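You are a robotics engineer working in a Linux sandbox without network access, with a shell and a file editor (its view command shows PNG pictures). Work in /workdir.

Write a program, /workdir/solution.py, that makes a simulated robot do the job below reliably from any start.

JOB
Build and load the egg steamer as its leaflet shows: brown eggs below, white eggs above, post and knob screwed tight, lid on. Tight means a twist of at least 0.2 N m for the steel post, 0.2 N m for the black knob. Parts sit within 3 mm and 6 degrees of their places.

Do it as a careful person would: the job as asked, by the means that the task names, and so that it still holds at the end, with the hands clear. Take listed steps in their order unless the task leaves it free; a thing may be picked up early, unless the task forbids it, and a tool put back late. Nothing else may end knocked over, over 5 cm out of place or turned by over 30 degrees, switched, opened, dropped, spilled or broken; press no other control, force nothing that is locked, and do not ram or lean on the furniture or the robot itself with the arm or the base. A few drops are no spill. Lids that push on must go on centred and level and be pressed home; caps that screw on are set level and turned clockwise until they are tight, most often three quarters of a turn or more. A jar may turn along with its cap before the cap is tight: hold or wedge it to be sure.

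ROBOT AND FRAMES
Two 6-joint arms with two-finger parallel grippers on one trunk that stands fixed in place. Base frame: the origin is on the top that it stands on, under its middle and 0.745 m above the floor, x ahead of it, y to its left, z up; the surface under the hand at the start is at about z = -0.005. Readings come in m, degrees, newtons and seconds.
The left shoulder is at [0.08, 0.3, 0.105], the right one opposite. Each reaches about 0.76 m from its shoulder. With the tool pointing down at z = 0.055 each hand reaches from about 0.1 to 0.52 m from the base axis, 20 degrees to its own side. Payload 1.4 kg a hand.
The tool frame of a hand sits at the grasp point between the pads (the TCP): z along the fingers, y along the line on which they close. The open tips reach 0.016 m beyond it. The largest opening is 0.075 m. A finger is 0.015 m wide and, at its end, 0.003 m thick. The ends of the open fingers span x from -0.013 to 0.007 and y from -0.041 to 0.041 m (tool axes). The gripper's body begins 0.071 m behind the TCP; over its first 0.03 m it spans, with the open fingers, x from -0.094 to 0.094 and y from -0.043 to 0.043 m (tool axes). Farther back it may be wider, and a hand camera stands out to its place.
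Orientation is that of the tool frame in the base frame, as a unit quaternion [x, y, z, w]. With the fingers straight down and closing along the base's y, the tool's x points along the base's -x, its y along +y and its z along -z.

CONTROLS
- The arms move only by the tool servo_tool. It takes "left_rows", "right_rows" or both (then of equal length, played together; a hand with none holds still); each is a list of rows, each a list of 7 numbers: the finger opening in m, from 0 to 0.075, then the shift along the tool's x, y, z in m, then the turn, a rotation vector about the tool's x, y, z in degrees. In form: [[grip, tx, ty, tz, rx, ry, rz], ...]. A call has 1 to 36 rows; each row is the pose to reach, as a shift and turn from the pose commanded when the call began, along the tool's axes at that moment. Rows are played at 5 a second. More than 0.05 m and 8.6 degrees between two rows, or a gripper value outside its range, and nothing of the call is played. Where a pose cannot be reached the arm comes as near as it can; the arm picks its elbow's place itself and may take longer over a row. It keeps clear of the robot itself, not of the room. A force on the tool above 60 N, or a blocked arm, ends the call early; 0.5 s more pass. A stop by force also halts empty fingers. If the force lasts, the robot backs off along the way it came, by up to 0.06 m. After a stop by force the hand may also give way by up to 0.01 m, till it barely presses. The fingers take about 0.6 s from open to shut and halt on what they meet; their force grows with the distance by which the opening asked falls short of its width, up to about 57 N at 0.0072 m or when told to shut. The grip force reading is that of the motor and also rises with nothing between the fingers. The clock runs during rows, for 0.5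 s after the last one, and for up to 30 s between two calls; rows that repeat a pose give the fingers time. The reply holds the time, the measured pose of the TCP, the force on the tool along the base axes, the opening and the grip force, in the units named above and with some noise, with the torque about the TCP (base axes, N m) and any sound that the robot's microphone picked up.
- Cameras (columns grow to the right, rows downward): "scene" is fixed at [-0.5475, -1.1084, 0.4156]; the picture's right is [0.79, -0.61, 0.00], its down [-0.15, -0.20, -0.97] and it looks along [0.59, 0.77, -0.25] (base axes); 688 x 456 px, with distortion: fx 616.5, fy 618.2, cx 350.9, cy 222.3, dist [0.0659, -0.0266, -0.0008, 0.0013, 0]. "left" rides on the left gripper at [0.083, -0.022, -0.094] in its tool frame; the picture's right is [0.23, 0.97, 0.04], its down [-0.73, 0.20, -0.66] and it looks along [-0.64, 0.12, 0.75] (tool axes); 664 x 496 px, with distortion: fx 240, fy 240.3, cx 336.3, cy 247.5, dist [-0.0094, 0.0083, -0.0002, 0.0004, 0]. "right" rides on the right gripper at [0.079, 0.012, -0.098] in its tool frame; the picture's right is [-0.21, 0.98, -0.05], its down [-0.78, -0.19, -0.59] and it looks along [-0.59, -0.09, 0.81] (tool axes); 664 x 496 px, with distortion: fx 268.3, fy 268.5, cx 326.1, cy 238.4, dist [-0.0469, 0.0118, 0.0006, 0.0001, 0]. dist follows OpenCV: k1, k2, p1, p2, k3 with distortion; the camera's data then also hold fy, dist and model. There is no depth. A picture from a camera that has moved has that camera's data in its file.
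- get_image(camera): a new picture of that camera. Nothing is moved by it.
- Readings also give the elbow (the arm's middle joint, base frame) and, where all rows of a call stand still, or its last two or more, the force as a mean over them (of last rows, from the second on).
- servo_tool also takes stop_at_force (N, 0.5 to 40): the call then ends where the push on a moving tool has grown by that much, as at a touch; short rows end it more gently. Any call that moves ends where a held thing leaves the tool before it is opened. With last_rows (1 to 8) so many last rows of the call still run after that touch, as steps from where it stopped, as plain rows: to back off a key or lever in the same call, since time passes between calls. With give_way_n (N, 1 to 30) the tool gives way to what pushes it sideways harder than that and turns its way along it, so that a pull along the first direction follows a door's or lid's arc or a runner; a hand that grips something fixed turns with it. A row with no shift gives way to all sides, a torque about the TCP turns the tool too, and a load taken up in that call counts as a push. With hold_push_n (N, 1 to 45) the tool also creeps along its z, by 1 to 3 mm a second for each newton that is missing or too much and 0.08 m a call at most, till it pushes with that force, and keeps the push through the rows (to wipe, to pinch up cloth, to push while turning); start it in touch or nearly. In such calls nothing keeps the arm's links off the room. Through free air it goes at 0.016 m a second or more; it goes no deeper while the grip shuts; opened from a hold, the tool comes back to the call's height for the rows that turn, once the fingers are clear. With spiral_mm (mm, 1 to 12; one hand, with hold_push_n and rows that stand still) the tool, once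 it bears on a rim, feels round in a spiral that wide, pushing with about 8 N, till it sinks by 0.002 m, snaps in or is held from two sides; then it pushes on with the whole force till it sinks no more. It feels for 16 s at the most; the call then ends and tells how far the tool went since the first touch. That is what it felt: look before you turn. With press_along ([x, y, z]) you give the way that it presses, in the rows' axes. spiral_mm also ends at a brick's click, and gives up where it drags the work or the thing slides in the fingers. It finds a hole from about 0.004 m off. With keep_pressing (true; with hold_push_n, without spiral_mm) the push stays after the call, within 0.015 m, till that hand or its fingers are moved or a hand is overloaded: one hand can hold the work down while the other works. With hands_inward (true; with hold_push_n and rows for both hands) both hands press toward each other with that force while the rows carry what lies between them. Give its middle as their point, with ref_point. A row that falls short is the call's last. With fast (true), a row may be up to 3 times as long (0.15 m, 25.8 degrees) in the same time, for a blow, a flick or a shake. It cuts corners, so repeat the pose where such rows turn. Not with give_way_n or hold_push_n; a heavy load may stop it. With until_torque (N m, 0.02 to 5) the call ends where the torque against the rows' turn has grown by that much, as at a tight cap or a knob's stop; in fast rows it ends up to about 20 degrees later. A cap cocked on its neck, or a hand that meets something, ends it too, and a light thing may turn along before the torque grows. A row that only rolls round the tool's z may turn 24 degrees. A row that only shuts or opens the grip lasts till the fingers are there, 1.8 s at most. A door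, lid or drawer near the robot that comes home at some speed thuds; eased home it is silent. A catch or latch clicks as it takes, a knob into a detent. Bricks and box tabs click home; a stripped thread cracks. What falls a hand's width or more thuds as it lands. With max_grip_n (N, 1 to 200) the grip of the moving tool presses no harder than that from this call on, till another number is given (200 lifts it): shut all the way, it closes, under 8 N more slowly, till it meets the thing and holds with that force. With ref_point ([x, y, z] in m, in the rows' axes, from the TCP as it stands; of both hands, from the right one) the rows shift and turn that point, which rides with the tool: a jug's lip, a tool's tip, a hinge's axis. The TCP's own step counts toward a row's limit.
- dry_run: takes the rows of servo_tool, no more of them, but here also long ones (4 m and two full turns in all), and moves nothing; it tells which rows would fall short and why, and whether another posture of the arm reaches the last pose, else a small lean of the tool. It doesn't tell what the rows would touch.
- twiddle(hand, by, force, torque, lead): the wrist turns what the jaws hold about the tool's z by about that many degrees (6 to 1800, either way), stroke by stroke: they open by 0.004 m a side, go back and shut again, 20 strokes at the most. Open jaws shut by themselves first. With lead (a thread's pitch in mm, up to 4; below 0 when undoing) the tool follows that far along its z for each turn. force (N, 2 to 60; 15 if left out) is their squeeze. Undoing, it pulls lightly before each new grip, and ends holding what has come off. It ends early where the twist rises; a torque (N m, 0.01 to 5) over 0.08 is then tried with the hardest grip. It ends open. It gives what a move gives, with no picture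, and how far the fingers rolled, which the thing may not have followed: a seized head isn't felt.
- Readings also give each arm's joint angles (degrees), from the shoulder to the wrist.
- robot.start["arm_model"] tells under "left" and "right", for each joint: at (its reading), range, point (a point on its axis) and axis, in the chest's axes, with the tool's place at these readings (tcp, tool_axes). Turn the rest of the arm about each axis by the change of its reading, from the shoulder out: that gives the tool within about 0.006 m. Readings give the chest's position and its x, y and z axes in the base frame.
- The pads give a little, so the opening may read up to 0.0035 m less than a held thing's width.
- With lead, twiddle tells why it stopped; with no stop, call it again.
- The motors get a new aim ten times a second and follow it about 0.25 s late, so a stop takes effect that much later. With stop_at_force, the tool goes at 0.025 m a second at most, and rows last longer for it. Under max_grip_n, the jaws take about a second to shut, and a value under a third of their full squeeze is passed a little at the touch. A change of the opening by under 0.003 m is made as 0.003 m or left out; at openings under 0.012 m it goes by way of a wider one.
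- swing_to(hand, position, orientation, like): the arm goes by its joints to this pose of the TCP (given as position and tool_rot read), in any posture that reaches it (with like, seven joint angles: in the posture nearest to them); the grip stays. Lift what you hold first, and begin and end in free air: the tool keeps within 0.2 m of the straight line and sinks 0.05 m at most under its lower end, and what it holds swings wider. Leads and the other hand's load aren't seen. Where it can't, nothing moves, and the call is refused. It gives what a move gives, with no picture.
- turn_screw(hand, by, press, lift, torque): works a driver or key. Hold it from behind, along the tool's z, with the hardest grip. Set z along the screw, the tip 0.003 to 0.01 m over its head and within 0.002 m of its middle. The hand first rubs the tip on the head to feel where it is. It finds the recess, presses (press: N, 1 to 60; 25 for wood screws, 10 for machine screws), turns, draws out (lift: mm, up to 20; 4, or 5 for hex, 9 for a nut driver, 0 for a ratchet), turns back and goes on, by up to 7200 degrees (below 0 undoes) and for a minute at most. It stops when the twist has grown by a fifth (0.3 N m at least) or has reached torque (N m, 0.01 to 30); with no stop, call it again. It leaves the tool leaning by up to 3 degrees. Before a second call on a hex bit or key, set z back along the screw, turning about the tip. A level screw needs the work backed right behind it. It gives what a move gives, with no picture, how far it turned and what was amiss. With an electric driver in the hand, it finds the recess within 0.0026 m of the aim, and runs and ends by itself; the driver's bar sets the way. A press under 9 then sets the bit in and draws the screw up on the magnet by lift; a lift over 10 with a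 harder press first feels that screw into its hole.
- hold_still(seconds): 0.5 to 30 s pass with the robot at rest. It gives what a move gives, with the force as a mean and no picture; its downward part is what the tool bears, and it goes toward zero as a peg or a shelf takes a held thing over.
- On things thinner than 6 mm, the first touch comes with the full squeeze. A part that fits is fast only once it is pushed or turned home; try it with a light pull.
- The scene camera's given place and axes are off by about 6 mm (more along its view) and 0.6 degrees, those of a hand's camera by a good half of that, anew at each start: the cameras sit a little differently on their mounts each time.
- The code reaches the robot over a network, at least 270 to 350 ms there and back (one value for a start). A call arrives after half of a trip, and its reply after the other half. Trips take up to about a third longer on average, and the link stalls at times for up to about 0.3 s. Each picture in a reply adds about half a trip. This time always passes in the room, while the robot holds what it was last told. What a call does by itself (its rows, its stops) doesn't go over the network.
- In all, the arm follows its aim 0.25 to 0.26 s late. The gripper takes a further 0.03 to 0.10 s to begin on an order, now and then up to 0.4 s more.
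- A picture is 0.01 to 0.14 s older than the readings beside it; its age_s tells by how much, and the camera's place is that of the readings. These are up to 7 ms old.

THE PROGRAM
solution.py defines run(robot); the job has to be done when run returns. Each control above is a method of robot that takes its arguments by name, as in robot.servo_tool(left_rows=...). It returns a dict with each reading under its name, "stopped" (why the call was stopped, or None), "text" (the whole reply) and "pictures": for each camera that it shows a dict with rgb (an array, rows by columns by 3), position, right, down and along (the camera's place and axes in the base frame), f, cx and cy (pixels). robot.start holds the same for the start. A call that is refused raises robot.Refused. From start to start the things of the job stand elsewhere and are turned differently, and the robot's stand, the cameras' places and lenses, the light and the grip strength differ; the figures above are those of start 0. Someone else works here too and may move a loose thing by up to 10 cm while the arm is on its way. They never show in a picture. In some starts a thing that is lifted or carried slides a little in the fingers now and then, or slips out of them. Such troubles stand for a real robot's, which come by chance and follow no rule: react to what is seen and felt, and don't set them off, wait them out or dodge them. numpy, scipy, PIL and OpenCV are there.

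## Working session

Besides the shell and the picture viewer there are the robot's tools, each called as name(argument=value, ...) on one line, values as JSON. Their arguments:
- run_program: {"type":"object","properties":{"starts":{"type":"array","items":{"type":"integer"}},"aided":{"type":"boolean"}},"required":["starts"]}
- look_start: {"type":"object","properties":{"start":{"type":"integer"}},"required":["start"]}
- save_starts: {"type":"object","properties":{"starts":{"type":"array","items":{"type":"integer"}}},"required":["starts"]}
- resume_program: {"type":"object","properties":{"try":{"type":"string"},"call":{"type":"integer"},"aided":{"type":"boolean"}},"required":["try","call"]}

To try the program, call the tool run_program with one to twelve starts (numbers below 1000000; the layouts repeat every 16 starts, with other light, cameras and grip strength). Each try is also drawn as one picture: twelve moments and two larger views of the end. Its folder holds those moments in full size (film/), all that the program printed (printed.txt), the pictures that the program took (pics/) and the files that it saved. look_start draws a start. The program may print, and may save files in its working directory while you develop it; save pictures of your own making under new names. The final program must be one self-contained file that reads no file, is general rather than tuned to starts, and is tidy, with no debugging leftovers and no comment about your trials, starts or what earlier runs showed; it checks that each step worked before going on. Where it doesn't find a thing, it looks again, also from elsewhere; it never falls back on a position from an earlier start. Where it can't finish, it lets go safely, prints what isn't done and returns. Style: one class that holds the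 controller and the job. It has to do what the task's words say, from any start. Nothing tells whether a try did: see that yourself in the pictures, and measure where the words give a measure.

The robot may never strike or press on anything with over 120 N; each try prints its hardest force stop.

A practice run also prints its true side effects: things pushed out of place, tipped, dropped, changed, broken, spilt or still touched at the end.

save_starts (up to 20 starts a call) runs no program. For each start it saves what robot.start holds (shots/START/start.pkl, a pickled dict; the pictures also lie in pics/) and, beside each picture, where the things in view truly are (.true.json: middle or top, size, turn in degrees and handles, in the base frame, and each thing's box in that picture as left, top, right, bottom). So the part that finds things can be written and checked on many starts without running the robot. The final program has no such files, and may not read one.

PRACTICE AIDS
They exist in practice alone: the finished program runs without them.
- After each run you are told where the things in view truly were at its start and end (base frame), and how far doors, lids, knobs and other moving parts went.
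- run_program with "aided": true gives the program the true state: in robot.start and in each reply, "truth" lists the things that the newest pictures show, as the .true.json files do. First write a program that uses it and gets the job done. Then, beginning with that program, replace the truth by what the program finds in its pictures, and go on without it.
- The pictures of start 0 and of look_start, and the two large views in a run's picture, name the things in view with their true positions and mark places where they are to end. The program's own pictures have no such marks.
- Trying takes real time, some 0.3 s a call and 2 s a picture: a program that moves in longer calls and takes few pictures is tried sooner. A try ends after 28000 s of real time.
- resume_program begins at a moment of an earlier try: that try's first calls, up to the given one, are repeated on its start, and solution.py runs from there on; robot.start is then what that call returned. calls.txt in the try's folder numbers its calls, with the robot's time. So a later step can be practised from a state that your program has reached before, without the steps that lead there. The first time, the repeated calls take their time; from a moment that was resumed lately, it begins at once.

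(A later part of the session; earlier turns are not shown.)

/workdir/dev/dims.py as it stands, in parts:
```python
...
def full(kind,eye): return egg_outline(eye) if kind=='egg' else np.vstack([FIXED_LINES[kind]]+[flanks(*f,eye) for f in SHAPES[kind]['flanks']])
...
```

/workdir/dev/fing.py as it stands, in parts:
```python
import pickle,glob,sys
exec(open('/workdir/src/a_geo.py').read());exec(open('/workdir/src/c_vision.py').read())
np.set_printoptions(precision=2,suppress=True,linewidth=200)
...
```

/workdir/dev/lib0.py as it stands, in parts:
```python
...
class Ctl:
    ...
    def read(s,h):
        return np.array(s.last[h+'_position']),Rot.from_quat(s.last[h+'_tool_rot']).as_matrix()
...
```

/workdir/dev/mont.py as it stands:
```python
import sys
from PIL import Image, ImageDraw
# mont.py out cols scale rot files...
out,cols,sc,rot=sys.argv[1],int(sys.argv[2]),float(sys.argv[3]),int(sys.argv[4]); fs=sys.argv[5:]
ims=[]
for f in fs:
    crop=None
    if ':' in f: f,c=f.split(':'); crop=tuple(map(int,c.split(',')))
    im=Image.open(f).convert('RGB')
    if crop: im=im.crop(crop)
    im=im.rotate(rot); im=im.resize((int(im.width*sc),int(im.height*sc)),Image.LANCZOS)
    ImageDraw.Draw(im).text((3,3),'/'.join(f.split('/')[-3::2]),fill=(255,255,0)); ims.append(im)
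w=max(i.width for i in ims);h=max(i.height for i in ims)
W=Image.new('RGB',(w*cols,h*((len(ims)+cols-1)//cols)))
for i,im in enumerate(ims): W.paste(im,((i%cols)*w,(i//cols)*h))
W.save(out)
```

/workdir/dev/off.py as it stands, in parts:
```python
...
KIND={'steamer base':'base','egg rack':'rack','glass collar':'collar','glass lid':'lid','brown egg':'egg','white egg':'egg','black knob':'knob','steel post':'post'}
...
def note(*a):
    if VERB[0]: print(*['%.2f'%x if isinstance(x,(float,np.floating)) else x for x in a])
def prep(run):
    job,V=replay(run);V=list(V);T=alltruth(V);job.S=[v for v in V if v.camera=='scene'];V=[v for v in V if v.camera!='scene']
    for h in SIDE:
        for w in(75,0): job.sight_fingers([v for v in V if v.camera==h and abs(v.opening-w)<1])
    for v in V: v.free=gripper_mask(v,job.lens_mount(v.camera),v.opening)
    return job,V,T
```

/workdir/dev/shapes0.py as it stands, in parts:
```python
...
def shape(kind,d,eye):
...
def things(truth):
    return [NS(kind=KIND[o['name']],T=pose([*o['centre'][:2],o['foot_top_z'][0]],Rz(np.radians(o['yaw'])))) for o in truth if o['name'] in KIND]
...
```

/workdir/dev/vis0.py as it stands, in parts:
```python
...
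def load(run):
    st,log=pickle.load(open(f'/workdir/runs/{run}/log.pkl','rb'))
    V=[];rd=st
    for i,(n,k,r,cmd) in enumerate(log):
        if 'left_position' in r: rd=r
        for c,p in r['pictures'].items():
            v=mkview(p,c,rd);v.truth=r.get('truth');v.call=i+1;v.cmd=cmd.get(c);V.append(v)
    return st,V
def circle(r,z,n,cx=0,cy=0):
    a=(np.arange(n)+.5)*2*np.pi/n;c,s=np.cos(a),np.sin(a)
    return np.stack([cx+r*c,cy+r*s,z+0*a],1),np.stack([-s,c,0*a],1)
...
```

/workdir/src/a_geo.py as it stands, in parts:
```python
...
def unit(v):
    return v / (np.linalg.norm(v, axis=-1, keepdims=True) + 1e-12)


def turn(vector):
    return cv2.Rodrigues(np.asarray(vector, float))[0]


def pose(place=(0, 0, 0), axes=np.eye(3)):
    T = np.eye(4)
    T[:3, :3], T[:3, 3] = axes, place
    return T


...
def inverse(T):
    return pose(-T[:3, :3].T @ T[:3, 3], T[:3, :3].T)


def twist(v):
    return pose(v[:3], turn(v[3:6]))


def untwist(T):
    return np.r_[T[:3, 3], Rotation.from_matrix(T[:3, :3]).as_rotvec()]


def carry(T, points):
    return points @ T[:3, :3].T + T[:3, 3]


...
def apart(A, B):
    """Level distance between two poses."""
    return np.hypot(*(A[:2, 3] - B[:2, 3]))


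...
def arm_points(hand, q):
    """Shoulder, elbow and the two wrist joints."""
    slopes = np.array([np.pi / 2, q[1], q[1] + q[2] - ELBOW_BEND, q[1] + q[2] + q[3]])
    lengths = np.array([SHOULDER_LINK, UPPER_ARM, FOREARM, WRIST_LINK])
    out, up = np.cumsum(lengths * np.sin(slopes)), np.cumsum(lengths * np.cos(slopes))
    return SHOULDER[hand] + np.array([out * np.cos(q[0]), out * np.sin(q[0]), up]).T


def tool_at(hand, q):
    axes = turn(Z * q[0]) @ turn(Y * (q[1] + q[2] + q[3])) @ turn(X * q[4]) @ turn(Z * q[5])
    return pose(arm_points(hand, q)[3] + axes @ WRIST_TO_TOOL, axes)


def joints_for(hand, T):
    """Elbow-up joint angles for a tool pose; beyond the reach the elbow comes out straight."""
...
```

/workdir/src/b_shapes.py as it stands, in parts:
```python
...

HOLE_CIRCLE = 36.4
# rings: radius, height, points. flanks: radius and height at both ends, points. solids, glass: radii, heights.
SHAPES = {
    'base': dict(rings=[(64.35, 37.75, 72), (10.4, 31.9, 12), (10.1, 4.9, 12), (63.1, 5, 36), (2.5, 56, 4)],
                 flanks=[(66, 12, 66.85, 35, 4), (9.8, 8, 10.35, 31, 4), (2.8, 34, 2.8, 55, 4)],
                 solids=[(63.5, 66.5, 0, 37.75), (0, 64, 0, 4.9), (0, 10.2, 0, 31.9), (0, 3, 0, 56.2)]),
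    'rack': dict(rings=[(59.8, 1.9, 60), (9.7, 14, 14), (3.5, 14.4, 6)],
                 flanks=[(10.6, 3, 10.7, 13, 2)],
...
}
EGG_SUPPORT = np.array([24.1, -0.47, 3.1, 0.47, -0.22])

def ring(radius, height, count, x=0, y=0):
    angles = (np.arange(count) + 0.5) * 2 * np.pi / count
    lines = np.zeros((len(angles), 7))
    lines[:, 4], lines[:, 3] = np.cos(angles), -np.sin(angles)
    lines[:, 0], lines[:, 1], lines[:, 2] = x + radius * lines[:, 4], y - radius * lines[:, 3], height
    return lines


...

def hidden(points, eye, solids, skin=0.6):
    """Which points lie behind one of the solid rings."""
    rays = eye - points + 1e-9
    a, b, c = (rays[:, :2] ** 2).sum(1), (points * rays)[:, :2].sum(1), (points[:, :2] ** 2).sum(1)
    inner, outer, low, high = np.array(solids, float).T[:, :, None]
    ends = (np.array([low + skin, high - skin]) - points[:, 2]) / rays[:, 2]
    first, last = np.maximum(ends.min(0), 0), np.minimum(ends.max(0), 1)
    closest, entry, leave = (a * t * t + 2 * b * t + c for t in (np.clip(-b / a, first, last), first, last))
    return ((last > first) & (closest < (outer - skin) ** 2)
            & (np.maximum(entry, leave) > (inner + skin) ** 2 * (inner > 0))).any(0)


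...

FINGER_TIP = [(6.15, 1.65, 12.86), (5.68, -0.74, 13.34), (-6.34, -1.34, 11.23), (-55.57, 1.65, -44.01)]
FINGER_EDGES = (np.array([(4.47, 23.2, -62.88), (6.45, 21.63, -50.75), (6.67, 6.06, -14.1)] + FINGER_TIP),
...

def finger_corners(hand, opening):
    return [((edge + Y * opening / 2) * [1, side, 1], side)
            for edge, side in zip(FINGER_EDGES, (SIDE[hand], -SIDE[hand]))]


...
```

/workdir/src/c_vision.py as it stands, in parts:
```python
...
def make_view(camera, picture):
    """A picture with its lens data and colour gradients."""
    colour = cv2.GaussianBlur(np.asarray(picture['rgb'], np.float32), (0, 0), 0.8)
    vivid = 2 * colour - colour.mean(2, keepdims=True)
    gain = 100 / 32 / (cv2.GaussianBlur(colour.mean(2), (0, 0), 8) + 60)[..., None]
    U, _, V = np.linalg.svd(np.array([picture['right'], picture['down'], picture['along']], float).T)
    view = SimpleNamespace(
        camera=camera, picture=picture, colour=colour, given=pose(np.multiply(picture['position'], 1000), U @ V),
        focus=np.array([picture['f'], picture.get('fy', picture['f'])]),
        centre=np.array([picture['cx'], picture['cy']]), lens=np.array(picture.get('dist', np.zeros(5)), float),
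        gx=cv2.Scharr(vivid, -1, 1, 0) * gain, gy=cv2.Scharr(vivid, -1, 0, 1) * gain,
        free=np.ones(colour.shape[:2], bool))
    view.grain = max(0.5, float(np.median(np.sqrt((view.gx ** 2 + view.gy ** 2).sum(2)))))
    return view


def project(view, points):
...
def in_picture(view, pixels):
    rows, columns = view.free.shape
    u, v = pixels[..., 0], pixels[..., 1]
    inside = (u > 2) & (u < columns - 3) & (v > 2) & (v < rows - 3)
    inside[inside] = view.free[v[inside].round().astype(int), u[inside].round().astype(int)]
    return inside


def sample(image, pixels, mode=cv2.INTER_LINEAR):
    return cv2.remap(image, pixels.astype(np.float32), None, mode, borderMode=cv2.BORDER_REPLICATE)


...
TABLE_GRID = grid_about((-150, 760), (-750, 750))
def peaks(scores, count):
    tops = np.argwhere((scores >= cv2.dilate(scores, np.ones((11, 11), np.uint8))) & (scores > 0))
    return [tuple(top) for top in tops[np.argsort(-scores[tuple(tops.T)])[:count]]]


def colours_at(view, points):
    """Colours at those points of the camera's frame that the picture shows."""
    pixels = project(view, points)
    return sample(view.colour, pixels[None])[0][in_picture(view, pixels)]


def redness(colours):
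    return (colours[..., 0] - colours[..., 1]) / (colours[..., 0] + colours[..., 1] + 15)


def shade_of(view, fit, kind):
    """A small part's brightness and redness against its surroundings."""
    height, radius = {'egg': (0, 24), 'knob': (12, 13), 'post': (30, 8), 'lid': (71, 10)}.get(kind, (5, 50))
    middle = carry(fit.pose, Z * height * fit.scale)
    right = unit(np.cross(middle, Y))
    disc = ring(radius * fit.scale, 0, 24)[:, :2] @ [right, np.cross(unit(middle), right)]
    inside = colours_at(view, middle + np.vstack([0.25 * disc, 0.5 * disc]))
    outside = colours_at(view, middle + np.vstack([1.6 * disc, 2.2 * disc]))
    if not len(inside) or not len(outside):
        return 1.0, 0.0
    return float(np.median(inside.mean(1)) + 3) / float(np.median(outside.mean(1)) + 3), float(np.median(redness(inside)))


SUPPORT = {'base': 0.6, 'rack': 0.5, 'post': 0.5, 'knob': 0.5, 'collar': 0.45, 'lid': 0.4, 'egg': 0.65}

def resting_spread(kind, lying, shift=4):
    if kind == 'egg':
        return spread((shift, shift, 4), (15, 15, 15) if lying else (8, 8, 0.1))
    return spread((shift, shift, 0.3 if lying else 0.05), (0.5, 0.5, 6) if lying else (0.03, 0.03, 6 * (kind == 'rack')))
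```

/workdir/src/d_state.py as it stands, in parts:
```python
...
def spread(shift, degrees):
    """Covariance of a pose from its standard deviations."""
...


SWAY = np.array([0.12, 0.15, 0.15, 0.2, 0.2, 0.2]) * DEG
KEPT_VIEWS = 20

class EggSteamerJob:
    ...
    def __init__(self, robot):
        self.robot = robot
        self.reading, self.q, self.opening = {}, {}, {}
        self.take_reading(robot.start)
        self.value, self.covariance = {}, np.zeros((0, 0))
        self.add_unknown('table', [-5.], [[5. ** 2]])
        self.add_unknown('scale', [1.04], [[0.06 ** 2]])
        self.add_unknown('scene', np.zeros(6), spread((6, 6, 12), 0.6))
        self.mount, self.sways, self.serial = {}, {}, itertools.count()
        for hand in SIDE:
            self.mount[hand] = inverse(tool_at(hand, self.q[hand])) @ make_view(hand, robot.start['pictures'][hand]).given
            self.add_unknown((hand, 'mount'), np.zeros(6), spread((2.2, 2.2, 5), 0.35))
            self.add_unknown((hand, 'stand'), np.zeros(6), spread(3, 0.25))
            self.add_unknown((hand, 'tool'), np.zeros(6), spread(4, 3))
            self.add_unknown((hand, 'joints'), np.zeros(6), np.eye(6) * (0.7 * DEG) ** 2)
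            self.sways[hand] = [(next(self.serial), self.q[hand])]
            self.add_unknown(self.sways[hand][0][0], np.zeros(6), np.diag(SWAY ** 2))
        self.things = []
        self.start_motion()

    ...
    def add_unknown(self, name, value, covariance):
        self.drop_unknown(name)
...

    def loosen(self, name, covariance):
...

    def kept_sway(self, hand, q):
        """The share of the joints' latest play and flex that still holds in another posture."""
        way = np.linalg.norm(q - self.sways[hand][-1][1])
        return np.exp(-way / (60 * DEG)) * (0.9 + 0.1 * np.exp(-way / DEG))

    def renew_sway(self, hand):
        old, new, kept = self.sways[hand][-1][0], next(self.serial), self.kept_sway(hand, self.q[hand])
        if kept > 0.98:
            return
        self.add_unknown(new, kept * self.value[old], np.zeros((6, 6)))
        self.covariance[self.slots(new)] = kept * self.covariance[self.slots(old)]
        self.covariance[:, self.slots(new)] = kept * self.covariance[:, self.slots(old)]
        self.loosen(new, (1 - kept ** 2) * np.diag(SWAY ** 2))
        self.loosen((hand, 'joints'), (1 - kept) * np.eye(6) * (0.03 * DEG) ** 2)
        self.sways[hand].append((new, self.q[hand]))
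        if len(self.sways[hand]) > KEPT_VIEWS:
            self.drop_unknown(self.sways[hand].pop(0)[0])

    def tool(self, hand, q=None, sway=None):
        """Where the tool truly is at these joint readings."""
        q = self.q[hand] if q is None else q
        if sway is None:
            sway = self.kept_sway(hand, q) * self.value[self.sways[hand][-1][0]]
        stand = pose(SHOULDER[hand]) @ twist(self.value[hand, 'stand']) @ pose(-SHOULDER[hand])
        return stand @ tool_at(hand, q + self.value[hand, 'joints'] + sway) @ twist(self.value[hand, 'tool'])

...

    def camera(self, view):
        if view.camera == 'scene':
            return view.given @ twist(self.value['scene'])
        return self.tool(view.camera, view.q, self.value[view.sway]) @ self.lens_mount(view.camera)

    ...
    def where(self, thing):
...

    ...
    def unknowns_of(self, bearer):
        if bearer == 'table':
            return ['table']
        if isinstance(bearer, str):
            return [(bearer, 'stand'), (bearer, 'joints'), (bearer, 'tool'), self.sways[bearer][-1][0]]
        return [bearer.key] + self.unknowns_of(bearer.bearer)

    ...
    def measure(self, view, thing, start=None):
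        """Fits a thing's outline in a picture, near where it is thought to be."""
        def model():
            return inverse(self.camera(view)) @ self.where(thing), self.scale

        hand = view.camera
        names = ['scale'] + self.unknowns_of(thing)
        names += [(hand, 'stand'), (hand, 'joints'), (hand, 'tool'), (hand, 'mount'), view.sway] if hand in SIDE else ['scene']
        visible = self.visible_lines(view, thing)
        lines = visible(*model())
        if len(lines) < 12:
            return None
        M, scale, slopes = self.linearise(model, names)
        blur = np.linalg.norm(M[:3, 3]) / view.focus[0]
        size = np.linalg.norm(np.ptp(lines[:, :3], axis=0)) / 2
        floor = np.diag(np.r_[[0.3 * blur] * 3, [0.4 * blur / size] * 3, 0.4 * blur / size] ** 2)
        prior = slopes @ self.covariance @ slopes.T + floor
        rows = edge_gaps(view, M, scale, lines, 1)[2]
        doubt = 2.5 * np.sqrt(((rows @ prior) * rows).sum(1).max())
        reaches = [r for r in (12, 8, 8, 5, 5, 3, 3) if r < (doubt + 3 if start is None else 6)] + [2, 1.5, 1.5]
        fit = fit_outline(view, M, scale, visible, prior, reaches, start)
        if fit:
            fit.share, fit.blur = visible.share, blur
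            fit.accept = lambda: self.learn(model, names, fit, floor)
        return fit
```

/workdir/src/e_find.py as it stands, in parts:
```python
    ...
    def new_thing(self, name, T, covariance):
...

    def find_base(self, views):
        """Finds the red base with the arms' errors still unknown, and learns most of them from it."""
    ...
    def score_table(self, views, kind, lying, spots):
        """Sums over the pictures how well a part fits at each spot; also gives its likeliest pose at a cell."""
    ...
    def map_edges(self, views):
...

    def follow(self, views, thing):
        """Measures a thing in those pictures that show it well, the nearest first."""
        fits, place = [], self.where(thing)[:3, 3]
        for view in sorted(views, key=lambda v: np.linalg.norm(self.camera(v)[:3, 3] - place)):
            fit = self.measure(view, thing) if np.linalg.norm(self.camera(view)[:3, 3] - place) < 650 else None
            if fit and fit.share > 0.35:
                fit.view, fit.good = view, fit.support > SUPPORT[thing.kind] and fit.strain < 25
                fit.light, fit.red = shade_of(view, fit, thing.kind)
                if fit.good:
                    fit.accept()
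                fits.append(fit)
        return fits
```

```bash
cd /workdir/dev && export OMP_NUM_THREADS=1 OPENBLAS_NUM_THREADS=1; cat > em2.py <<'E'
from off import *
from scipy.optimize import minimize
OUT=pickle.load(open('em.pkl','rb'))
def Jq(h,q): T=inverse(tool_at(h,q));return np.array([untwist(T@tool_at(h,q+e*1e-6))/1e-6 for e in np.eye(6)]).T
D=[]
q0=np.array([0,25,75,80,0,0])*DEG
for run,h,Q,E,S in OUT:
    J=[Jq(h,q) for q in Q];R=[tool_at(h,q) for q in Q];n=len(Q)
    W=np.vstack([np.r_[T[:3,:3].T,np.zeros((3,3))] for T in R]);J0=tool_at(h,q0)[:3,:3]@Jq(h,q0)[:3]
    Wr=np.vstack([np.r_[T[:3,:3].T@np.cross(np.eye(3),T[:3,3]-SHOULDER[h]).T,T[:3,:3].T] for T in R])
    A=np.vstack(J)-W@J0
    def lever(q):
        P=arm_points(h,q);t=tool_at(h,q)@[-30,0,-90,1];r=lambda p:np.hypot(*(p-SHOULDER[h])[:2])*np.sign((p-SHOULDER[h])[:2]@[np.cos(q[0]),np.sin(q[0])])
        a=[r(p) for p in P]+[r(t[:3])];return np.array([a[1]-a[0]+a[2]-a[0]+a[4]-a[0],a[2]-a[1]+a[4]-a[1],a[4]-a[2]])/500
    F=np.vstack([j[:,1:4]*(lever(q)-lever(q0))*DEG for j,q in zip(J,Q)])
    dist=np.linalg.norm(np.array(Q)[:,None]-Q,axis=2)/DEG
    import scipy.linalg as sl
    D.append((run,h,E.ravel(),S,A,W,Wr,np.tile(np.eye(6),(n,1)),sl.block_diag(*J),dist,np.c_[F,A*DEG,W,np.tile(np.eye(6)[:,:3],(n,1))]))
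names='j1 j2 j3 j4 j5 j6 shift standrot toolt toolr s1 s2 s3 s4 s5 s6 len white meas'.split()
def nll(p,pr=False):
    p=np.exp(p);t=0;H=np.eye(15)*1e-2;g=np.zeros(15);Cs=[]
    for run,h,e,S,A,W,Wr,I,B,dist,M in D:
        K=(np.exp(-dist/p[16])+p[17]*np.eye(len(dist)))/(1+p[17])
        C=p[18]**2*S+A*(p[:6]*DEG)**2@A.T+(p[6]**2+100*(run.endswith('t14') and h=='left'))*W@W.T+(p[7]*DEG)**2*Wr@Wr.T+I@spread(p[8],p[9])@I.T+B@np.kron(K,np.diag((p[10:16]*DEG)**2))@B.T
        Ci=np.linalg.inv(C);t+=np.linalg.slogdet(C)[1]+e@Ci@e;H+=M.T@Ci@M;g+=M.T@Ci@e;Cs.append(Ci)
    m=np.linalg.solve(H,g)
    if pr:
        print('mean',m,'\nsd',np.sqrt(np.diag(np.linalg.inv(H))))
        for d,Ci in zip(D,Cs):
            if d[0].endswith('t14'): print(d[:2],(p[:6]*DEG)**2*(d[4].T@Ci@(d[2]-d[-1]@m))/DEG,(p[6]**2+100*(d[1]=='left'))*d[5].T@Ci@(d[2]-d[-1]@m))
    return .5*(t-g@m)
p=np.log([.5,.5,.5,2.5,2,2,2,.1,.5,.2,.1,.1,.1,.1,.1,.1,60,.3,1]);r=minimize(nll,p,method='L-BFGS-B',options=dict(maxiter=40))
print(r.fun,dict(zip(names,np.exp(r.x).round(2).tolist())));nll(r.x,True)
E
time python3 em2.py
```

```text
-2905.9999819447617 {'j1': 0.52, 'j2': 0.16, 'j3': 0.01, 'j4': 2.39, 'j5': 1.55, 'j6': 2.14, 'shift': 0.49, 'standrot': 0.56, 'toolt': 0.28, 'toolr': 0.09, 's1': 0.13, 's2': 0.07, 's3': 0.05, 's4': 0.1, 's5': 0.08, 's6': 0.08, 'len': 15.93, 'white': 0.0, 'meas': 1.27}
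mean [ 0.26  0.24  2.34 -0.02  0.72 -0.11  0.47  0.21  0.75  0.02 -0.45 -5.71  1.71  0.19 -1.22] 
sd [0.03 0.18 0.18 0.14 0.06 0.09 0.42 0.27 0.37 0.14 0.61 0.38 0.1  0.09 0.33]
('007_start14', 'left') [-0.51 -0.22 -0.    0.96 -2.25 -0.13] [0.05 1.74 1.97]
('007_start14', 'right') [ 0.08  0.07  0.   -0.55 -0.48  0.99] [-0.25 -0.01  0.19]
real	0m5.964s
user	0m5.856s
sys	0m0.062s
```

```bash
cd /workdir/dev && export OMP_NUM_THREADS=1 OPENBLAS_NUM_THREADS=1; sed -e 's/(lever(q)-lever(q0))/lever(q)/; s/np.c_\[F,A\*DEG,W,/np.c_[F,0*A*DEG,W,/' em2.py > em3.py; python3 em3.py;  sed -e 's/(lever(q)-lever(q0))/lever(q)/; s/np.c_\[F,A\*DEG,W,/np.c_[F,0*A*DEG,0*W,/; s/+(p\[7\]\*DEG)\*\*2\*Wr@Wr.T//' em2.py > em3.py; python3 em3.py
```

```text
-2892.721753833146 {'j1': 0.51, 'j2': 0.17, 'j3': 0.2, 'j4': 2.42, 'j5': 1.56, 'j6': 2.26, 'shift': 0.52, 'standrot': 0.55, 'toolt': 0.22, 'toolr': 0.09, 's1': 0.13, 's2': 0.07, 's3': 0.05, 's4': 0.1, 's5': 0.08, 's6': 0.09, 'len': 19.88, 'white': 0.0, 'meas': 1.29}
mean [ 0.34  0.2   2.51  0.    0.    0.    0.    0.    0.    0.14 -0.39 -2.01  1.55  0.22 -1.53] 
sd [ 0.03  0.09  0.18 10.   10.   10.   10.   10.   10.    0.36  0.42  0.37  0.09  0.09  0.31]
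('007_start14', 'left') [-0.52 -0.13 -0.05  1.33 -2.04  0.6 ] [0.14 1.66 1.87]
('007_start14', 'right') [ 0.01  0.1   0.01 -0.18 -0.27  1.7 ] [-0.31  0.    0.23]
-2656.5995907460106 {'j1': 0.55, 'j2': 0.17, 'j3': 0.52, 'j4': 2.45, 'j5': 1.51, 'j6': 2.26, 'shift': 0.01, 'standrot': 0.1, 'toolt': 0.25, 'toolr': 0.05, 's1': 0.32, 's2': 0.16, 's3': 0.28, 's4': 0.15, 's5': 0.47, 's6': 0.2, 'len': 117.38, 'white': 0.0, 'meas': 1.15}
mean [ 0.22  0.54  2.14  0.    0.    0.    0.    0.    0.    0.    0.    0.    1.56  0.3  -2.59] 
sd [ 0.04  0.05  0.16 10.   10.   10.   10.   10.   10.   10.   10.   10.    0.13  0.11  0.19]
('007_start14', 'left') [-0.88 -0.05 -0.42  1.18 -2.07  0.61] [ 0.41 -0.89  0.41]
('007_start14', 'right') [ 0.3   0.03 -0.15 -0.7   0.64  1.87] [-0. -0.  0.]
```

```bash
cd /workdir/dev && export OMP_NUM_THREADS=1 OPENBLAS_NUM_THREADS=1; for com in "-30,0,-90" "-15,0,-110" "-35,0,-130"; do python3 - "$com" <<'E'
import sys
s=open('em2.py').read()
s=s.replace("F=np.vstack([j[:,1:4]*(lever(q)-lever(q0))*DEG for j,q in zip(J,Q)])","F=np.vstack([j*np.array([-((tool_at(h,q+e*1e-6)-tool_at(h,q))@[%s,1])[2]/1e-6/500 for e in np.eye(6)])*DEG for j,q in zip(J,Q)])"%sys.argv[1]).replace("np.c_[F,A*DEG,W,","np.c_[F,Wr*DEG,W,")
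exec(s)
E
done | grep -v start14
```

```text
-3024.6688525663576 {'j1': 0.53, 'j2': 0.17, 'j3': 0.01, 'j4': 2.46, 'j5': 1.55, 'j6': 2.25, 'shift': 0.38, 'standrot': 0.13, 'toolt': 0.29, 'toolr': 0.09, 's1': 0.13, 's2': 0.07, 's3': 0.05, 's4': 0.1, 's5': 0.07, 's6': 0.08, 'len': 19.84, 'white': 0.0, 'meas': 1.29}
mean [ 0.    1.04 -0.35  2.44  4.19  0.54  0.09 -0.95 -0.02 -1.05 -0.21 -2.83  1.73  0.22 -1.3 ] 
sd [10.    0.07  0.12  0.18  0.72  5.89  0.03  0.03  0.1   0.25  0.56  0.32  0.1   0.09  0.29]
-3015.4302298841194 {'j1': 0.52, 'j2': 0.18, 'j3': 0.01, 'j4': 2.46, 'j5': 1.54, 'j6': 2.25, 'shift': 0.43, 'standrot': 0.13, 'toolt': 0.22, 'toolr': 0.1, 's1': 0.13, 's2': 0.07, 's3': 0.05, 's4': 0.1, 's5': 0.08, 's6': 0.08, 'len': 19.21, 'white': 0.0, 'meas': 1.29}
mean [ 0.    1.09 -0.22  2.75  1.16  1.91  0.09 -0.94 -0.02 -1.07 -0.21 -2.67  1.78  0.22 -1.45] 
sd [10.    0.08  0.13  0.2   0.53  3.33  0.03  0.03  0.1   0.26  0.55  0.32  0.11  0.09  0.28]
-3021.112361754054 {'j1': 0.53, 'j2': 0.16, 'j3': 0.15, 'j4': 2.44, 'j5': 1.55, 'j6': 2.25, 'shift': 0.38, 'standrot': 0.13, 'toolt': 0.26, 'toolr': 0.09, 's1': 0.14, 's2': 0.08, 's3': 0.05, 's4': 0.11, 's5': 0.08, 's6': 0.09, 'len': 29.17, 'white': 0.02, 'meas': 1.28}
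mean [ 0.    1.08 -0.11  3.41  6.22  1.61  0.1  -0.97 -0.02 -0.58 -0.19 -2.32  1.75  0.23 -1.27] 
sd [10.    0.08  0.15  0.24  1.37  7.51  0.03  0.03  0.1   0.3   0.56  0.34  0.1   0.09  0.3 ]
```

```bash
cd /workdir/src && python3 - <<'E'
s=open('d_state.py').read()
s=s.replace("SWAY = np.array([0.12, 0.15, 0.15, 0.2, 0.2, 0.2]) * DEG\n","""def flex(hand, q):
    \"\"\"How far the joints give under the hand's weight without their motors noticing.\"\"\"
    levers = carry(tool_at(hand, q), np.array([-30, 0, -90])) - arm_points(hand, q)
    out, aside = (levers @ turn(Z * q[0]))[:, :2].T
    return np.array([0, 1.05 * out[0], -0.3 * out[1], 2.45 * out[2], -3 * aside[3] * np.cos(q[1:4].sum()), 0]) * DEG / 500


def jacobian(hand, q):
    \"\"\"Shift and turn of the tool, in the base's axes, for each joint.\"\"\"
    T = tool_at(hand, q)
    return np.kron(np.eye(2), T[:3, :3]) @ np.array([untwist(inverse(T) @ tool_at(hand, q + step)) * 1e6
                                                     for step in np.eye(6) * 1e-6]).T


def arm_doubt(hand):
    \"\"\"Covariance of the stand's pose and the joints' zeros, which together leave the tool about right at home.\"\"\"
    mix = np.eye(12)
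    mix[:3, 6:] = -jacobian(hand, HOME)[:3]
    return mix @ np.diag(np.r_[2, 2, 2, np.array([0.4, 0.4, 0.2, 0.6, 0.3, 0.3, 2.8, 2.2, 2.6]) * DEG] ** 2) @ mix.T


HOME = np.array([0, 25, 75, 80, 0, 0]) * DEG
SWAY = np.array([0.14, 0.09, 0.07, 0.12, 0.1, 0.1]) * DEG
""")
a=s.index("            self.add_unknown((hand, 'stand')");b=s.index("            self.sways[hand] = [")
s=s[:a]+"            self.add_unknown((hand, 'arm'), np.r_[-1, 0, -2.8, 0, -0.9 * DEG, np.zeros(7)], arm_doubt(hand))\n"+s[b:]
s=s.replace("np.exp(-way / (60 * DEG)) * (0.9 + 0.1 * np.exp(-way / DEG))","np.exp(-way / (25 * DEG))")
s=s.replace("if kept > 0.98:","if kept > 0.99:").replace("self.loosen((hand, 'joints'), (1 - kept) * np.eye(6) * (0.03 * DEG) ** 2)","self.loosen((hand, 'arm'), (1 - kept) * np.diag(np.r_[[0.1] * 3, [0.015 * DEG] * 9] ** 2))")
a=s.index("        stand = pose(SHOULDER[hand]) @ twist(self.value[hand, 'stand'])");b=s.index("    def camera(self")
s=s[:a]+'''        return self.stand(hand) @ tool_at(hand, q + self.value[hand, 'arm'][6:] + sway + flex(hand, q))

    def stand(self, hand):
        return pose(SHOULDER[hand]) @ twist(self.value[hand, 'arm']) @ pose(-SHOULDER[hand])

    def joints(self, hand, T):
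        """The joint readings at which the tool truly is at this pose."""
        q = joints_for(hand, inverse(self.stand(hand)) @ T) - self.value[hand, 'arm'][6:]
        q -= flex(hand, q)
        return q - self.kept_sway(hand, q) * self.value[self.sways[hand][-1][0]]

'''+s[b:]
s=s.replace("(bearer, 'stand'), (bearer, 'joints'), (bearer, 'tool'),","(bearer, 'arm'),").replace("(hand, 'stand'), (hand, 'joints'), (hand, 'tool'), (hand, 'mount')","(hand, 'arm'), (hand, 'mount')")
s=s.replace("""    def kept_sway(""","""    def snapshot(self):
        return {name: value.copy() for name, value in self.value.items()}, self.covariance.copy()

    def kept_sway(""")
open('d_state.py','w').write(s)

s=open('b_shapes.py').read()
a=s.index("FINGER_TIP =");b=s.index("def finger_corners")
import numpy as np
F=np.array([(4.47, 23.2, -62.88), (6.45, 21.63, -50.75), (6.67, 6.06, -14.1),(6.14, 23.55, -61.56), (6.52, 23.43, -55), (6.41, 6.38, -14.17),(6.15, 1.65, 12.86), (5.68, -0.74, 13.34), (-6.34, -1.34, 11.23), (-55.57, 1.65, -44.01)])+[1.5,0,-1.2]
f=lambda A:'['+', '.join('(%g, %g, %g)'%tuple(a.round(2)) for a in A)+']'
s=s[:a]+f"FINGER_TIP = {f(F[6:])}\nFINGER_EDGES = (np.array({f(F[:3])} + FINGER_TIP),\n                np.array({f(F[3:6])} + FINGER_TIP))\n\n\n"+s[b:]
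s=s.replace("EGG_SUPPORT =","MIDDLE = {'base': 20, 'rack': 5, 'post': 35, 'knob': 12, 'collar': 38, 'lid': 38, 'egg': 0}\nEXTENT = {'base': 90, 'rack': 60, 'post': 42, 'knob': 17, 'collar': 71, 'lid': 71, 'egg': 27}\nEGG_SUPPORT =")
open('b_shapes.py','w').write(s)

s=open('c_vision.py').read()
a=s.index("def shade_of");b=s.index("SUPPORT = {")
s=s[:a]+'''def looks_like(view, M, scale, name):
    """Whether the colours at pose M suit the named part; None where the picture doesn't tell."""
    height, radius = {'egg': (0, 24), 'knob': (12, 13), 'post': (30, 9), 'lid': (71, 9)}.get(name.split()[-1], (0, 0))
    if not radius:
        return True
    middle = carry(M, Z * height * scale)
    right = unit(np.cross(middle, Y))
    disc = ring(radius * scale, 0, 16)[:, :2] @ [right, np.cross(unit(middle), right)]
    inner = middle + np.vstack([0.2 * disc, 0.4 * disc, 0.55 * disc])
    inside, outside = colours_at(view, inner), colours_at(view, middle + np.vstack([1.7 * disc, 2.4 * disc]))
    if len(inside) < 30 or len(outside) < 12 or middle[2] < 20:
        return None
    light, red = (np.median(inside.mean(1)) + 3) / (np.median(outside.mean(1)) + 3), np.median(redness(inside))
    pixels = project(view, inner)
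    rough = np.percentile(sample(view.rough, pixels[None])[0][in_picture(view, pixels)], 70) - view.grain
    smooth = rough * view.focus[0] / middle[2] < 4
    return bool({'brown egg': red > 0.12 and smooth, 'white egg': abs(red) < 0.12 and light > 0.75 and smooth,
                 'steel post': abs(red) < 0.16}.get(name, abs(red) < 0.14 and light < 0.85))


'''+s[b:]
s=s.replace("    view.grain = max(0.5, float(np.median(np.sqrt((view.gx ** 2 + view.gy ** 2).sum(2)))))","    view.rough = np.sqrt((view.gx ** 2 + view.gy ** 2).sum(2))\n    view.grain = max(0.5, float(np.median(view.rough)))")
s=s.replace("SUPPORT = {'base': 0.6, 'rack': 0.5, 'post': 0.5, 'knob': 0.5, 'collar': 0.45, 'lid': 0.4, 'egg': 0.65}","SUPPORT = {'base': 0.6, 'rack': 0.55, 'post': 0.5, 'knob': 0.65, 'collar': 0.5, 'lid': 0.5, 'egg': 0.7}\nMAY_LIE = ('post', 'knob', 'egg')")
open('c_vision.py','w').write(s)

s=open('e_find.py').read()
a=s.index("    def follow(")
s=s[:a]+'''    def follow(self, views, thing, most=6):
        """Measures a thing in the nearest pictures that show it. Gives how sure they are of it, from 0 to 1."""
        place, weights, supports = self.where(thing)[:3, 3], [], []
        ranges = [np.linalg.norm(self.camera(view)[:3, 3] - place) for view in views]
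        for i in np.argsort(ranges):
            fit = self.measure(views[i], thing) if ranges[i] < 700 and len(weights) < most else None
            if fit and fit.share > 0.35:
                if fit.support > SUPPORT[thing.kind] and fit.strain < 25:
                    fit.accept()
                weights.append(fit.share ** 2 / fit.blur)
                supports.append(fit.support - 0.25 * (looks_like(views[i], fit.pose, fit.scale, thing.name) is False))
        best = np.argsort(-np.multiply(weights, np.power(supports, 3)))[:3]
        weights, supports = np.array(weights)[best], np.array(supports)[best]
        return (weights @ supports + 0.2 * (SUPPORT[thing.kind] - 0.25)) / (weights.sum() + 0.2)

    def middle(self, thing):
        return carry(self.where(thing), Z * MIDDLE[thing.kind] * self.scale)

    def taken(self, spot):
        return any(np.linalg.norm(self.middle(other)[:2] - spot) < min(EXTENT[other.kind], 65) * self.scale + 6
                   for other in self.things if other.bearer == 'table')

    def seek(self, views, name, count=1, spots=TABLE_GRID):
        """Adds the best matches of a named part in these pictures to the known things, and gives them."""
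        kind, trials, found = name.split()[-1], [], []
        for lying in (False, True)[:1 + (kind in MAY_LIE)]:
            scores, pose_at = self.score_table(views, kind, lying, spots)
            tried = 0
            for cell in peaks(scores, 50):
                if tried > count + 2 or self.taken(spots[cell]):
                    continue
                T = pose_at(cell)
                votes = [looks_like(view, inverse(view.mapped_from) @ T, self.scale, name) for view in views
                         if apart(view.mapped_from, T) < 600]
                if votes.count(True) > 0.4 * votes.count(False):
                    before, tried = self.snapshot(), tried + 1
                    merit = self.follow(views, self.new_thing(name, T, resting_spread(kind, lying)), 4)
                    self.value, self.covariance = before
                    trials.append((merit + 0.05 * scores[cell], spots[cell], T, lying))
        note(name, *['%.2f%s' % (m, p.astype(int)) + 'L' * l for m, p, _, l in sorted(trials, key=lambda t: -t[0])])
        for merit, spot, T, lying in sorted(trials, key=lambda trial: -trial[0]):
            if merit > SUPPORT[kind] and len(found) < count and not self.taken(spot):
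                found.append(self.new_thing(name, T, resting_spread(kind, lying)))
                self.follow(views, found[-1])
                self.things.append(found[-1])
        return found

    def named(self, name):
        return [thing for thing in self.things if thing.name == name]

    def seek_missing(self, views):
        for names in (('egg rack', 'glass collar', 'brown egg'), KIT):
            self.map_edges(views)
            for name in names:
                if len(self.named(name)) < KIT[name]:
                    self.seek(views, name, KIT[name] - len(self.named(name)))
        return [name for name in KIT if len(self.named(name)) < KIT[name]]

    def map_clutter(self, views):
        """Gives every spot that shows neither bare table nor a part the height that something there may have."""
        floor = np.c_[TABLE_GRID.reshape(-1, 2), np.full(TABLE_GRID.size // 2, self.table)]
        bare, blue, seen = np.zeros((3, len(floor)))
        for view in views:
            camera = self.camera(view)
            points = carry(inverse(camera), floor)
            pixels = project(view, points)
            ranges = np.linalg.norm(points, axis=1)
            free = view.free.astype(np.uint8)
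            for thing in self.things:
                hull = carry(inverse(camera) @ self.where(thing), HULLS[thing.kind] * self.scale * 1.04)
                if hull[:, 2].min() > 10:
                    cv2.fillConvexPoly(free, cv2.convexHull(project(view, hull).astype(np.int32)), 0)
            shown = np.flatnonzero(in_picture(SimpleNamespace(free=cv2.erode(free, np.ones((9, 9))) > 0), pixels)
                                   & (ranges < 750) & (points[:, 2] > 20))
            u, v = pixels[shown].round().astype(int).T
            colours = np.log(view.colour[v, u] + 8)
            tints = colours - colours.mean(1, keepdims=True)
            plain = cv2.blur(view.rough, (5, 5))[v, u] < 1.6 * view.grain + 0.5
            near = plain & (floor[shown, 0] > 0) & (floor[shown, 0] < 500) & (np.abs(floor[shown, 1]) < 600)
            near &= tints[:, 2] - tints[:, 0] < 0.3
            if near.sum() > 1500:
                tints -= np.median(tints[near], 0)
                light = colours.mean(1) - np.median(colours[near].mean(1))
                weight = (300 / ranges[shown]) ** 4
                seen[shown] += weight
                bare[shown] += weight * (plain & (np.linalg.norm(tints, axis=1) < 0.09) & (np.abs(light) < 0.8))
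                blue[shown] += weight * (tints[:, 2] - tints[:, 0] > 0.3)
        bare, blue = (((votes > 0.35 * seen) & (seen > 0)).reshape(TABLE_GRID.shape[:2]) for votes in (bare, blue))
        for thing in self.things:
            bare |= np.linalg.norm(TABLE_GRID - self.middle(thing)[:2], axis=2) < EXTENT[thing.kind] * self.scale + 12
        disc = cv2.getStructuringElement(cv2.MORPH_ELLIPSE, (9, 9))
        tray = cv2.dilate(cv2.morphologyEx(blue.astype(np.uint8), cv2.MORPH_CLOSE, disc, iterations=2), disc)
        tray = cv2.morphologyEx(tray, cv2.MORPH_OPEN, disc, iterations=4) > 0
        unknown = cv2.morphologyEx((~bare & ~tray).astype(np.uint8), cv2.MORPH_OPEN, disc)
        depth = 3 * cv2.distanceTransform(unknown, cv2.DIST_L2, 3)
        self.clutter = np.maximum(np.minimum(2.5 * depth, np.where(TABLE_GRID[..., 0] > 480, 270, 55)), 19 * tray)
'''
open('e_find.py','w').write(s)
s=open('b_shapes.py').read()
s=s.replace("""

def hidden(""",'''

def hull_points(kind):
    """Points on a part's outside."""
    if kind == 'egg':
        return np.vstack([ring(r, z, 12) for r, z in ((6, -26.3), (16, -17.5), (20.8, -2), (17, 14), (6, 26))])[:, :3]
    return np.vstack([ring(outer, z, 24 if outer > 40 else 6)
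                      for _, outer, *ends in SHAPES[kind]['solids'] + SHAPES[kind].get('glass', []) for z in ends])[:, :3]


HULLS = {kind: hull_points(kind) for kind in SHAPES}


def hidden(''',1).replace("HOLE_CIRCLE = ","KIT = {'egg rack': 2, 'glass collar': 1, 'glass lid': 1, 'brown egg': 3, 'white egg': 3, 'black knob': 1, 'steel post': 1}\nHOLE_CIRCLE = ",1)
open('b_shapes.py','w').write(s)
E
cd ../dev && cat > t3.py <<'E'
import off
from off import *
off.KEPT_VIEWS=40
for run in sys.argv[1:]:
    t=time.time();job,V,T=prep(run);V=V[:16]
    b=job.find_base(V);tb=[o for o in T if o['name']=='steamer base']
    miss=job.seek_missing(V);job.map_clutter(V)
    err=[(t.name,min([job.middle(t)[:2]-np.multiply(o['centre'][:2],1000) for o in T if o['name']==t.name]+[np.array([999,999])],key=np.linalg.norm)) for t in job.things]
    print('RES',run,'%.0fs'%(time.time()-t),'missing',miss,'s %.3f'%job.scale,tb and '%.3f'%(tb[0]['size'][0]/.179),err[0][1],*['%s%.0f'%(n[0]+n.split()[1][0],np.linalg.norm(e-err[0][1])) for n,e in err[1:]])
    im=cv2.applyColorMap((np.sqrt(job.clutter/270)*255).astype(np.uint8),cv2.COLORMAP_VIRIDIS)[...,::-1].copy()
    px=lambda p:(int((p[1]+750)/3),int((p[0]+150)/3))
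    for t in job.things: cv2.circle(im,px(job.middle(t)),int(EXTENT[t.kind]/3),(255,255,255))
    for o in {o['name']:o for v in V+job.S for o in v.truth if o['name'] not in KIND}.values(): cv2.circle(im,px(np.multiply(o['centre'],1000)),int(min(o['size'][:2])*500/3),(255,0,0))
    cv2.imwrite(f'/tmp/{run}.png',im[::-1,::-1,::-1])
E
export OMP_NUM_THREADS=1 OPENBLAS_NUM_THREADS=1; time (ls ../runs | grep '^00[789]' | xargs -P2 -I{} sh -c 'python3 t3.py {} > /tmp/{}.txt 2>&1'); cat /tmp/007_start8.txt /tmp/009_start10.txt; grep -h RES /tmp/00*.txt; python3 mont.py m.png 4 0.95 0 /tmp/00*.png
```

```text
egg rack 0.94[ 210 -345] 0.76[504 150] 0.30[ 330 -744] 0.25[ 312 -702] 0.24[ 414 -120]
glass collar 0.72[ 411 -120] 0.36[ 369 -345] 0.24[ 300 -702] 0.20[ 573 -333]
brown egg 1.01[261 399]L 0.96[288 300] 0.93[81 75] 0.75[261 393] 0.57[ 216 -576]L 0.52[ 102 -543]L 0.51[288 303]L 0.50[291 336]L
glass lid 0.80[ 369 -345] 0.30[ 585 -282] 0.24[ 270 -714]
white egg 0.90[351 -33]L 0.87[459  27] 0.81[129 183] 0.70[462  30]L 0.64[348 -39] 0.58[126 186]L 0.39[ 510 -351]L 0.38[ 531 -243]L 0.36[567 -84] 0.30[570 -36] 0.30[564 -87]L 0.29[609 -24]
black knob 0.76[  90 -486] 0.60[  93 -486]L 0.45[ 243 -468]L 0.43[ 201 -627] 0.32[588  -6] 0.30[ 393 -270]L 0.19[ 222 -579] 0.17[600  -3]L
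steel post 0.80[ 261 -483]L 0.37[ 504 -381] 0.34[303 -96]L 0.30[594 -63] 0.30[ 435 -315]L 0.29[609  45] 0.29[ 552 -225] 0.16[231  90]L
RES 007_start8 35s missing [] s 1.002 1.011 [-0.78 -0.96] er1 er1 gc1 be2 be2 be2 gl1 we1 we2 we2 bk1 sp4
egg rack 0.87[ 210 -411] 0.83[462   3] 0.30[ 408 -747] 0.30[ 363 -720] 0.29[447  42]
glass collar 0.64[ 432 -387] 0.40[ 462 -204] 0.25[ 399 -741] 0.19[ 363 -744]
brown egg 1.04[363 225] 0.77[519 102]L 0.71[507 108] 0.62[369 225]L 0.43[678   0]L 0.24[414 405] 0.22[-84  30] 0.19[ 261 -117]L
glass lid 0.75[ 459 -204] 0.24[ 621 -306] 0.19[-150  -87] 0.14[-24   0]
brown egg 0.77[  45 -159] 0.48[ 279 -666]L 0.39[651  21] 0.36[  42 -159]L 0.31[ 264 -117]L 0.31[ 153 -633]L 0.26[ 261 -120] 0.23[-87  27]
white egg 0.88[108 -15] 0.87[ 39 108] 0.73[ 153 -204] 0.56[ 150 -210]L 0.50[105  -9]L 0.47[ 555 -402]L 0.40[645 -24]L 0.38[ 486 -297]L 0.38[ 447 -468] 0.37[ 477 -297] 0.34[ 36 108]L 0.31[624 -30]
black knob 0.88[ 147 -537] 0.72[ 147 -537]L 0.35[ 345 -555]L 0.23[597 -48]L 0.20[ 570 -204]L 0.16[585 -48] 0.15[ 180 -663] 0.09[ 561 -204]
steel post 0.78[ 345 -564]L 0.38[570 -30]L 0.33[ 594 -102] 0.33[381  12]L 0.32[243 -45]L 0.30[ 552 -423] 0.30[585  12] 0.28[ 627 -450]
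RES 009_start10 37s missing [] s 1.100 [] [999 999] er0 er0 gc0 be0 be0 gl0 be0 we0 we0 we0 bk0 sp0
RES 007_start0 35s missing [] s 0.992 1.000 [-0.27  0.19] er1 er1 gc1 be1 be2 be4 gl1 we1 we12 we1 bk1 sp2
RES 007_start14 36s missing [] s 1.099 1.106 [-0.19 -0.44] er1 er5 gc2 be2 be3 be19 gl2 we3 we16 we3 bk2 sp5
RES 007_start19 37s missing ['brown egg'] s 1.006 1.011 [0.06 0.91] er1 er1 gc1 be1 be2 gl1 we1 we0 we8 bk0 sp4
RES 007_start8 35s missing [] s 1.002 1.011 [-0.78 -0.96] er1 er1 gc1 be2 be2 be2 gl1 we1 we2 we2 bk1 sp4
RES 008_start9 39s missing ['steel post'] s 1.108 1.117 [-0.1  -0.45] er0 er2 gc1 be2 be1 be2 gl1 we1 we0 we2 bk2
RES 009_start1 35s missing [] s 1.102 1.112 [0.22 2.27] er1 er2 gc1 be1 be2 be1 gl1 we1 we1 we20 bk0 sp4
RES 009_start10 37s missing [] s 1.100 [] [999 999] er0 er0 gc0 be0 be0 gl0 be0 we0 we0 we0 bk0 sp0
RES 009_start11 35s missing [] s 1.109 1.117 [-0.3   1.57] er1 er3 gc1 be1 be12 be3 gl1 we1 we1 we2 bk2 sp5
RES 009_start12 35s missing ['brown egg'] s 0.978 0.989 [-0.82  3.75] er1 er2 gc1 be2 be3 gl2 we1 we4 we2 bk2 sp5
RES 009_start13 34s missing [] s 0.987 0.994 [-0.06  1.45] er1 er1 gc1 be1 be0 be1 gl2 we1 we1 we1 bk1 sp8
RES 009_start2 34s missing [] s 1.010 1.011 [-0.3   0.63] er1 er2 gc2 be1 be3 be1 gl1 we1 we9 we3 bk0 sp4
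RES 009_start3 34s missing ['white egg'] s 1.003 1.011 [0.82 1.3 ] er0 er1 gc1 be2 be2 be1 gl1 we1 we1 bk0 sp6
RES 009_start31 34s missing [] s 1.048 1.056 [-0.74  0.38] er1 er1 gc1 be0 be1 be1 gl1 we2 we0 we1 bk1 sp3
RES 009_start4 35s missing ['steel post'] s 1.076 1.084 [0.88 0.74] er1 er0 gc1 be1 be1 gl1 be1 we6 we2 we1 bk2
RES 009_start5 34s missing [] s 1.028 1.034 [-0.46  0.49] er1 er1 gc1 be1 be0 be2 gl1 we1 we1 we1 bk1 sp4
RES 009_start6 33s missing ['white egg', 'steel post'] s 1.041 1.050 [0.14 1.85] er1 er0 gc2 be2 be1 be1 gl1 we1 we2 bk2
RES 009_start7 34s missing [] s 0.969 0.978 [-0.22  1.89] er1 er0 gc1 be1 be0 be0 gl1 we15 we17 we1 bk1 sp3
real	5m17.668s
user	9m48.276s
sys	0m10.212s
```

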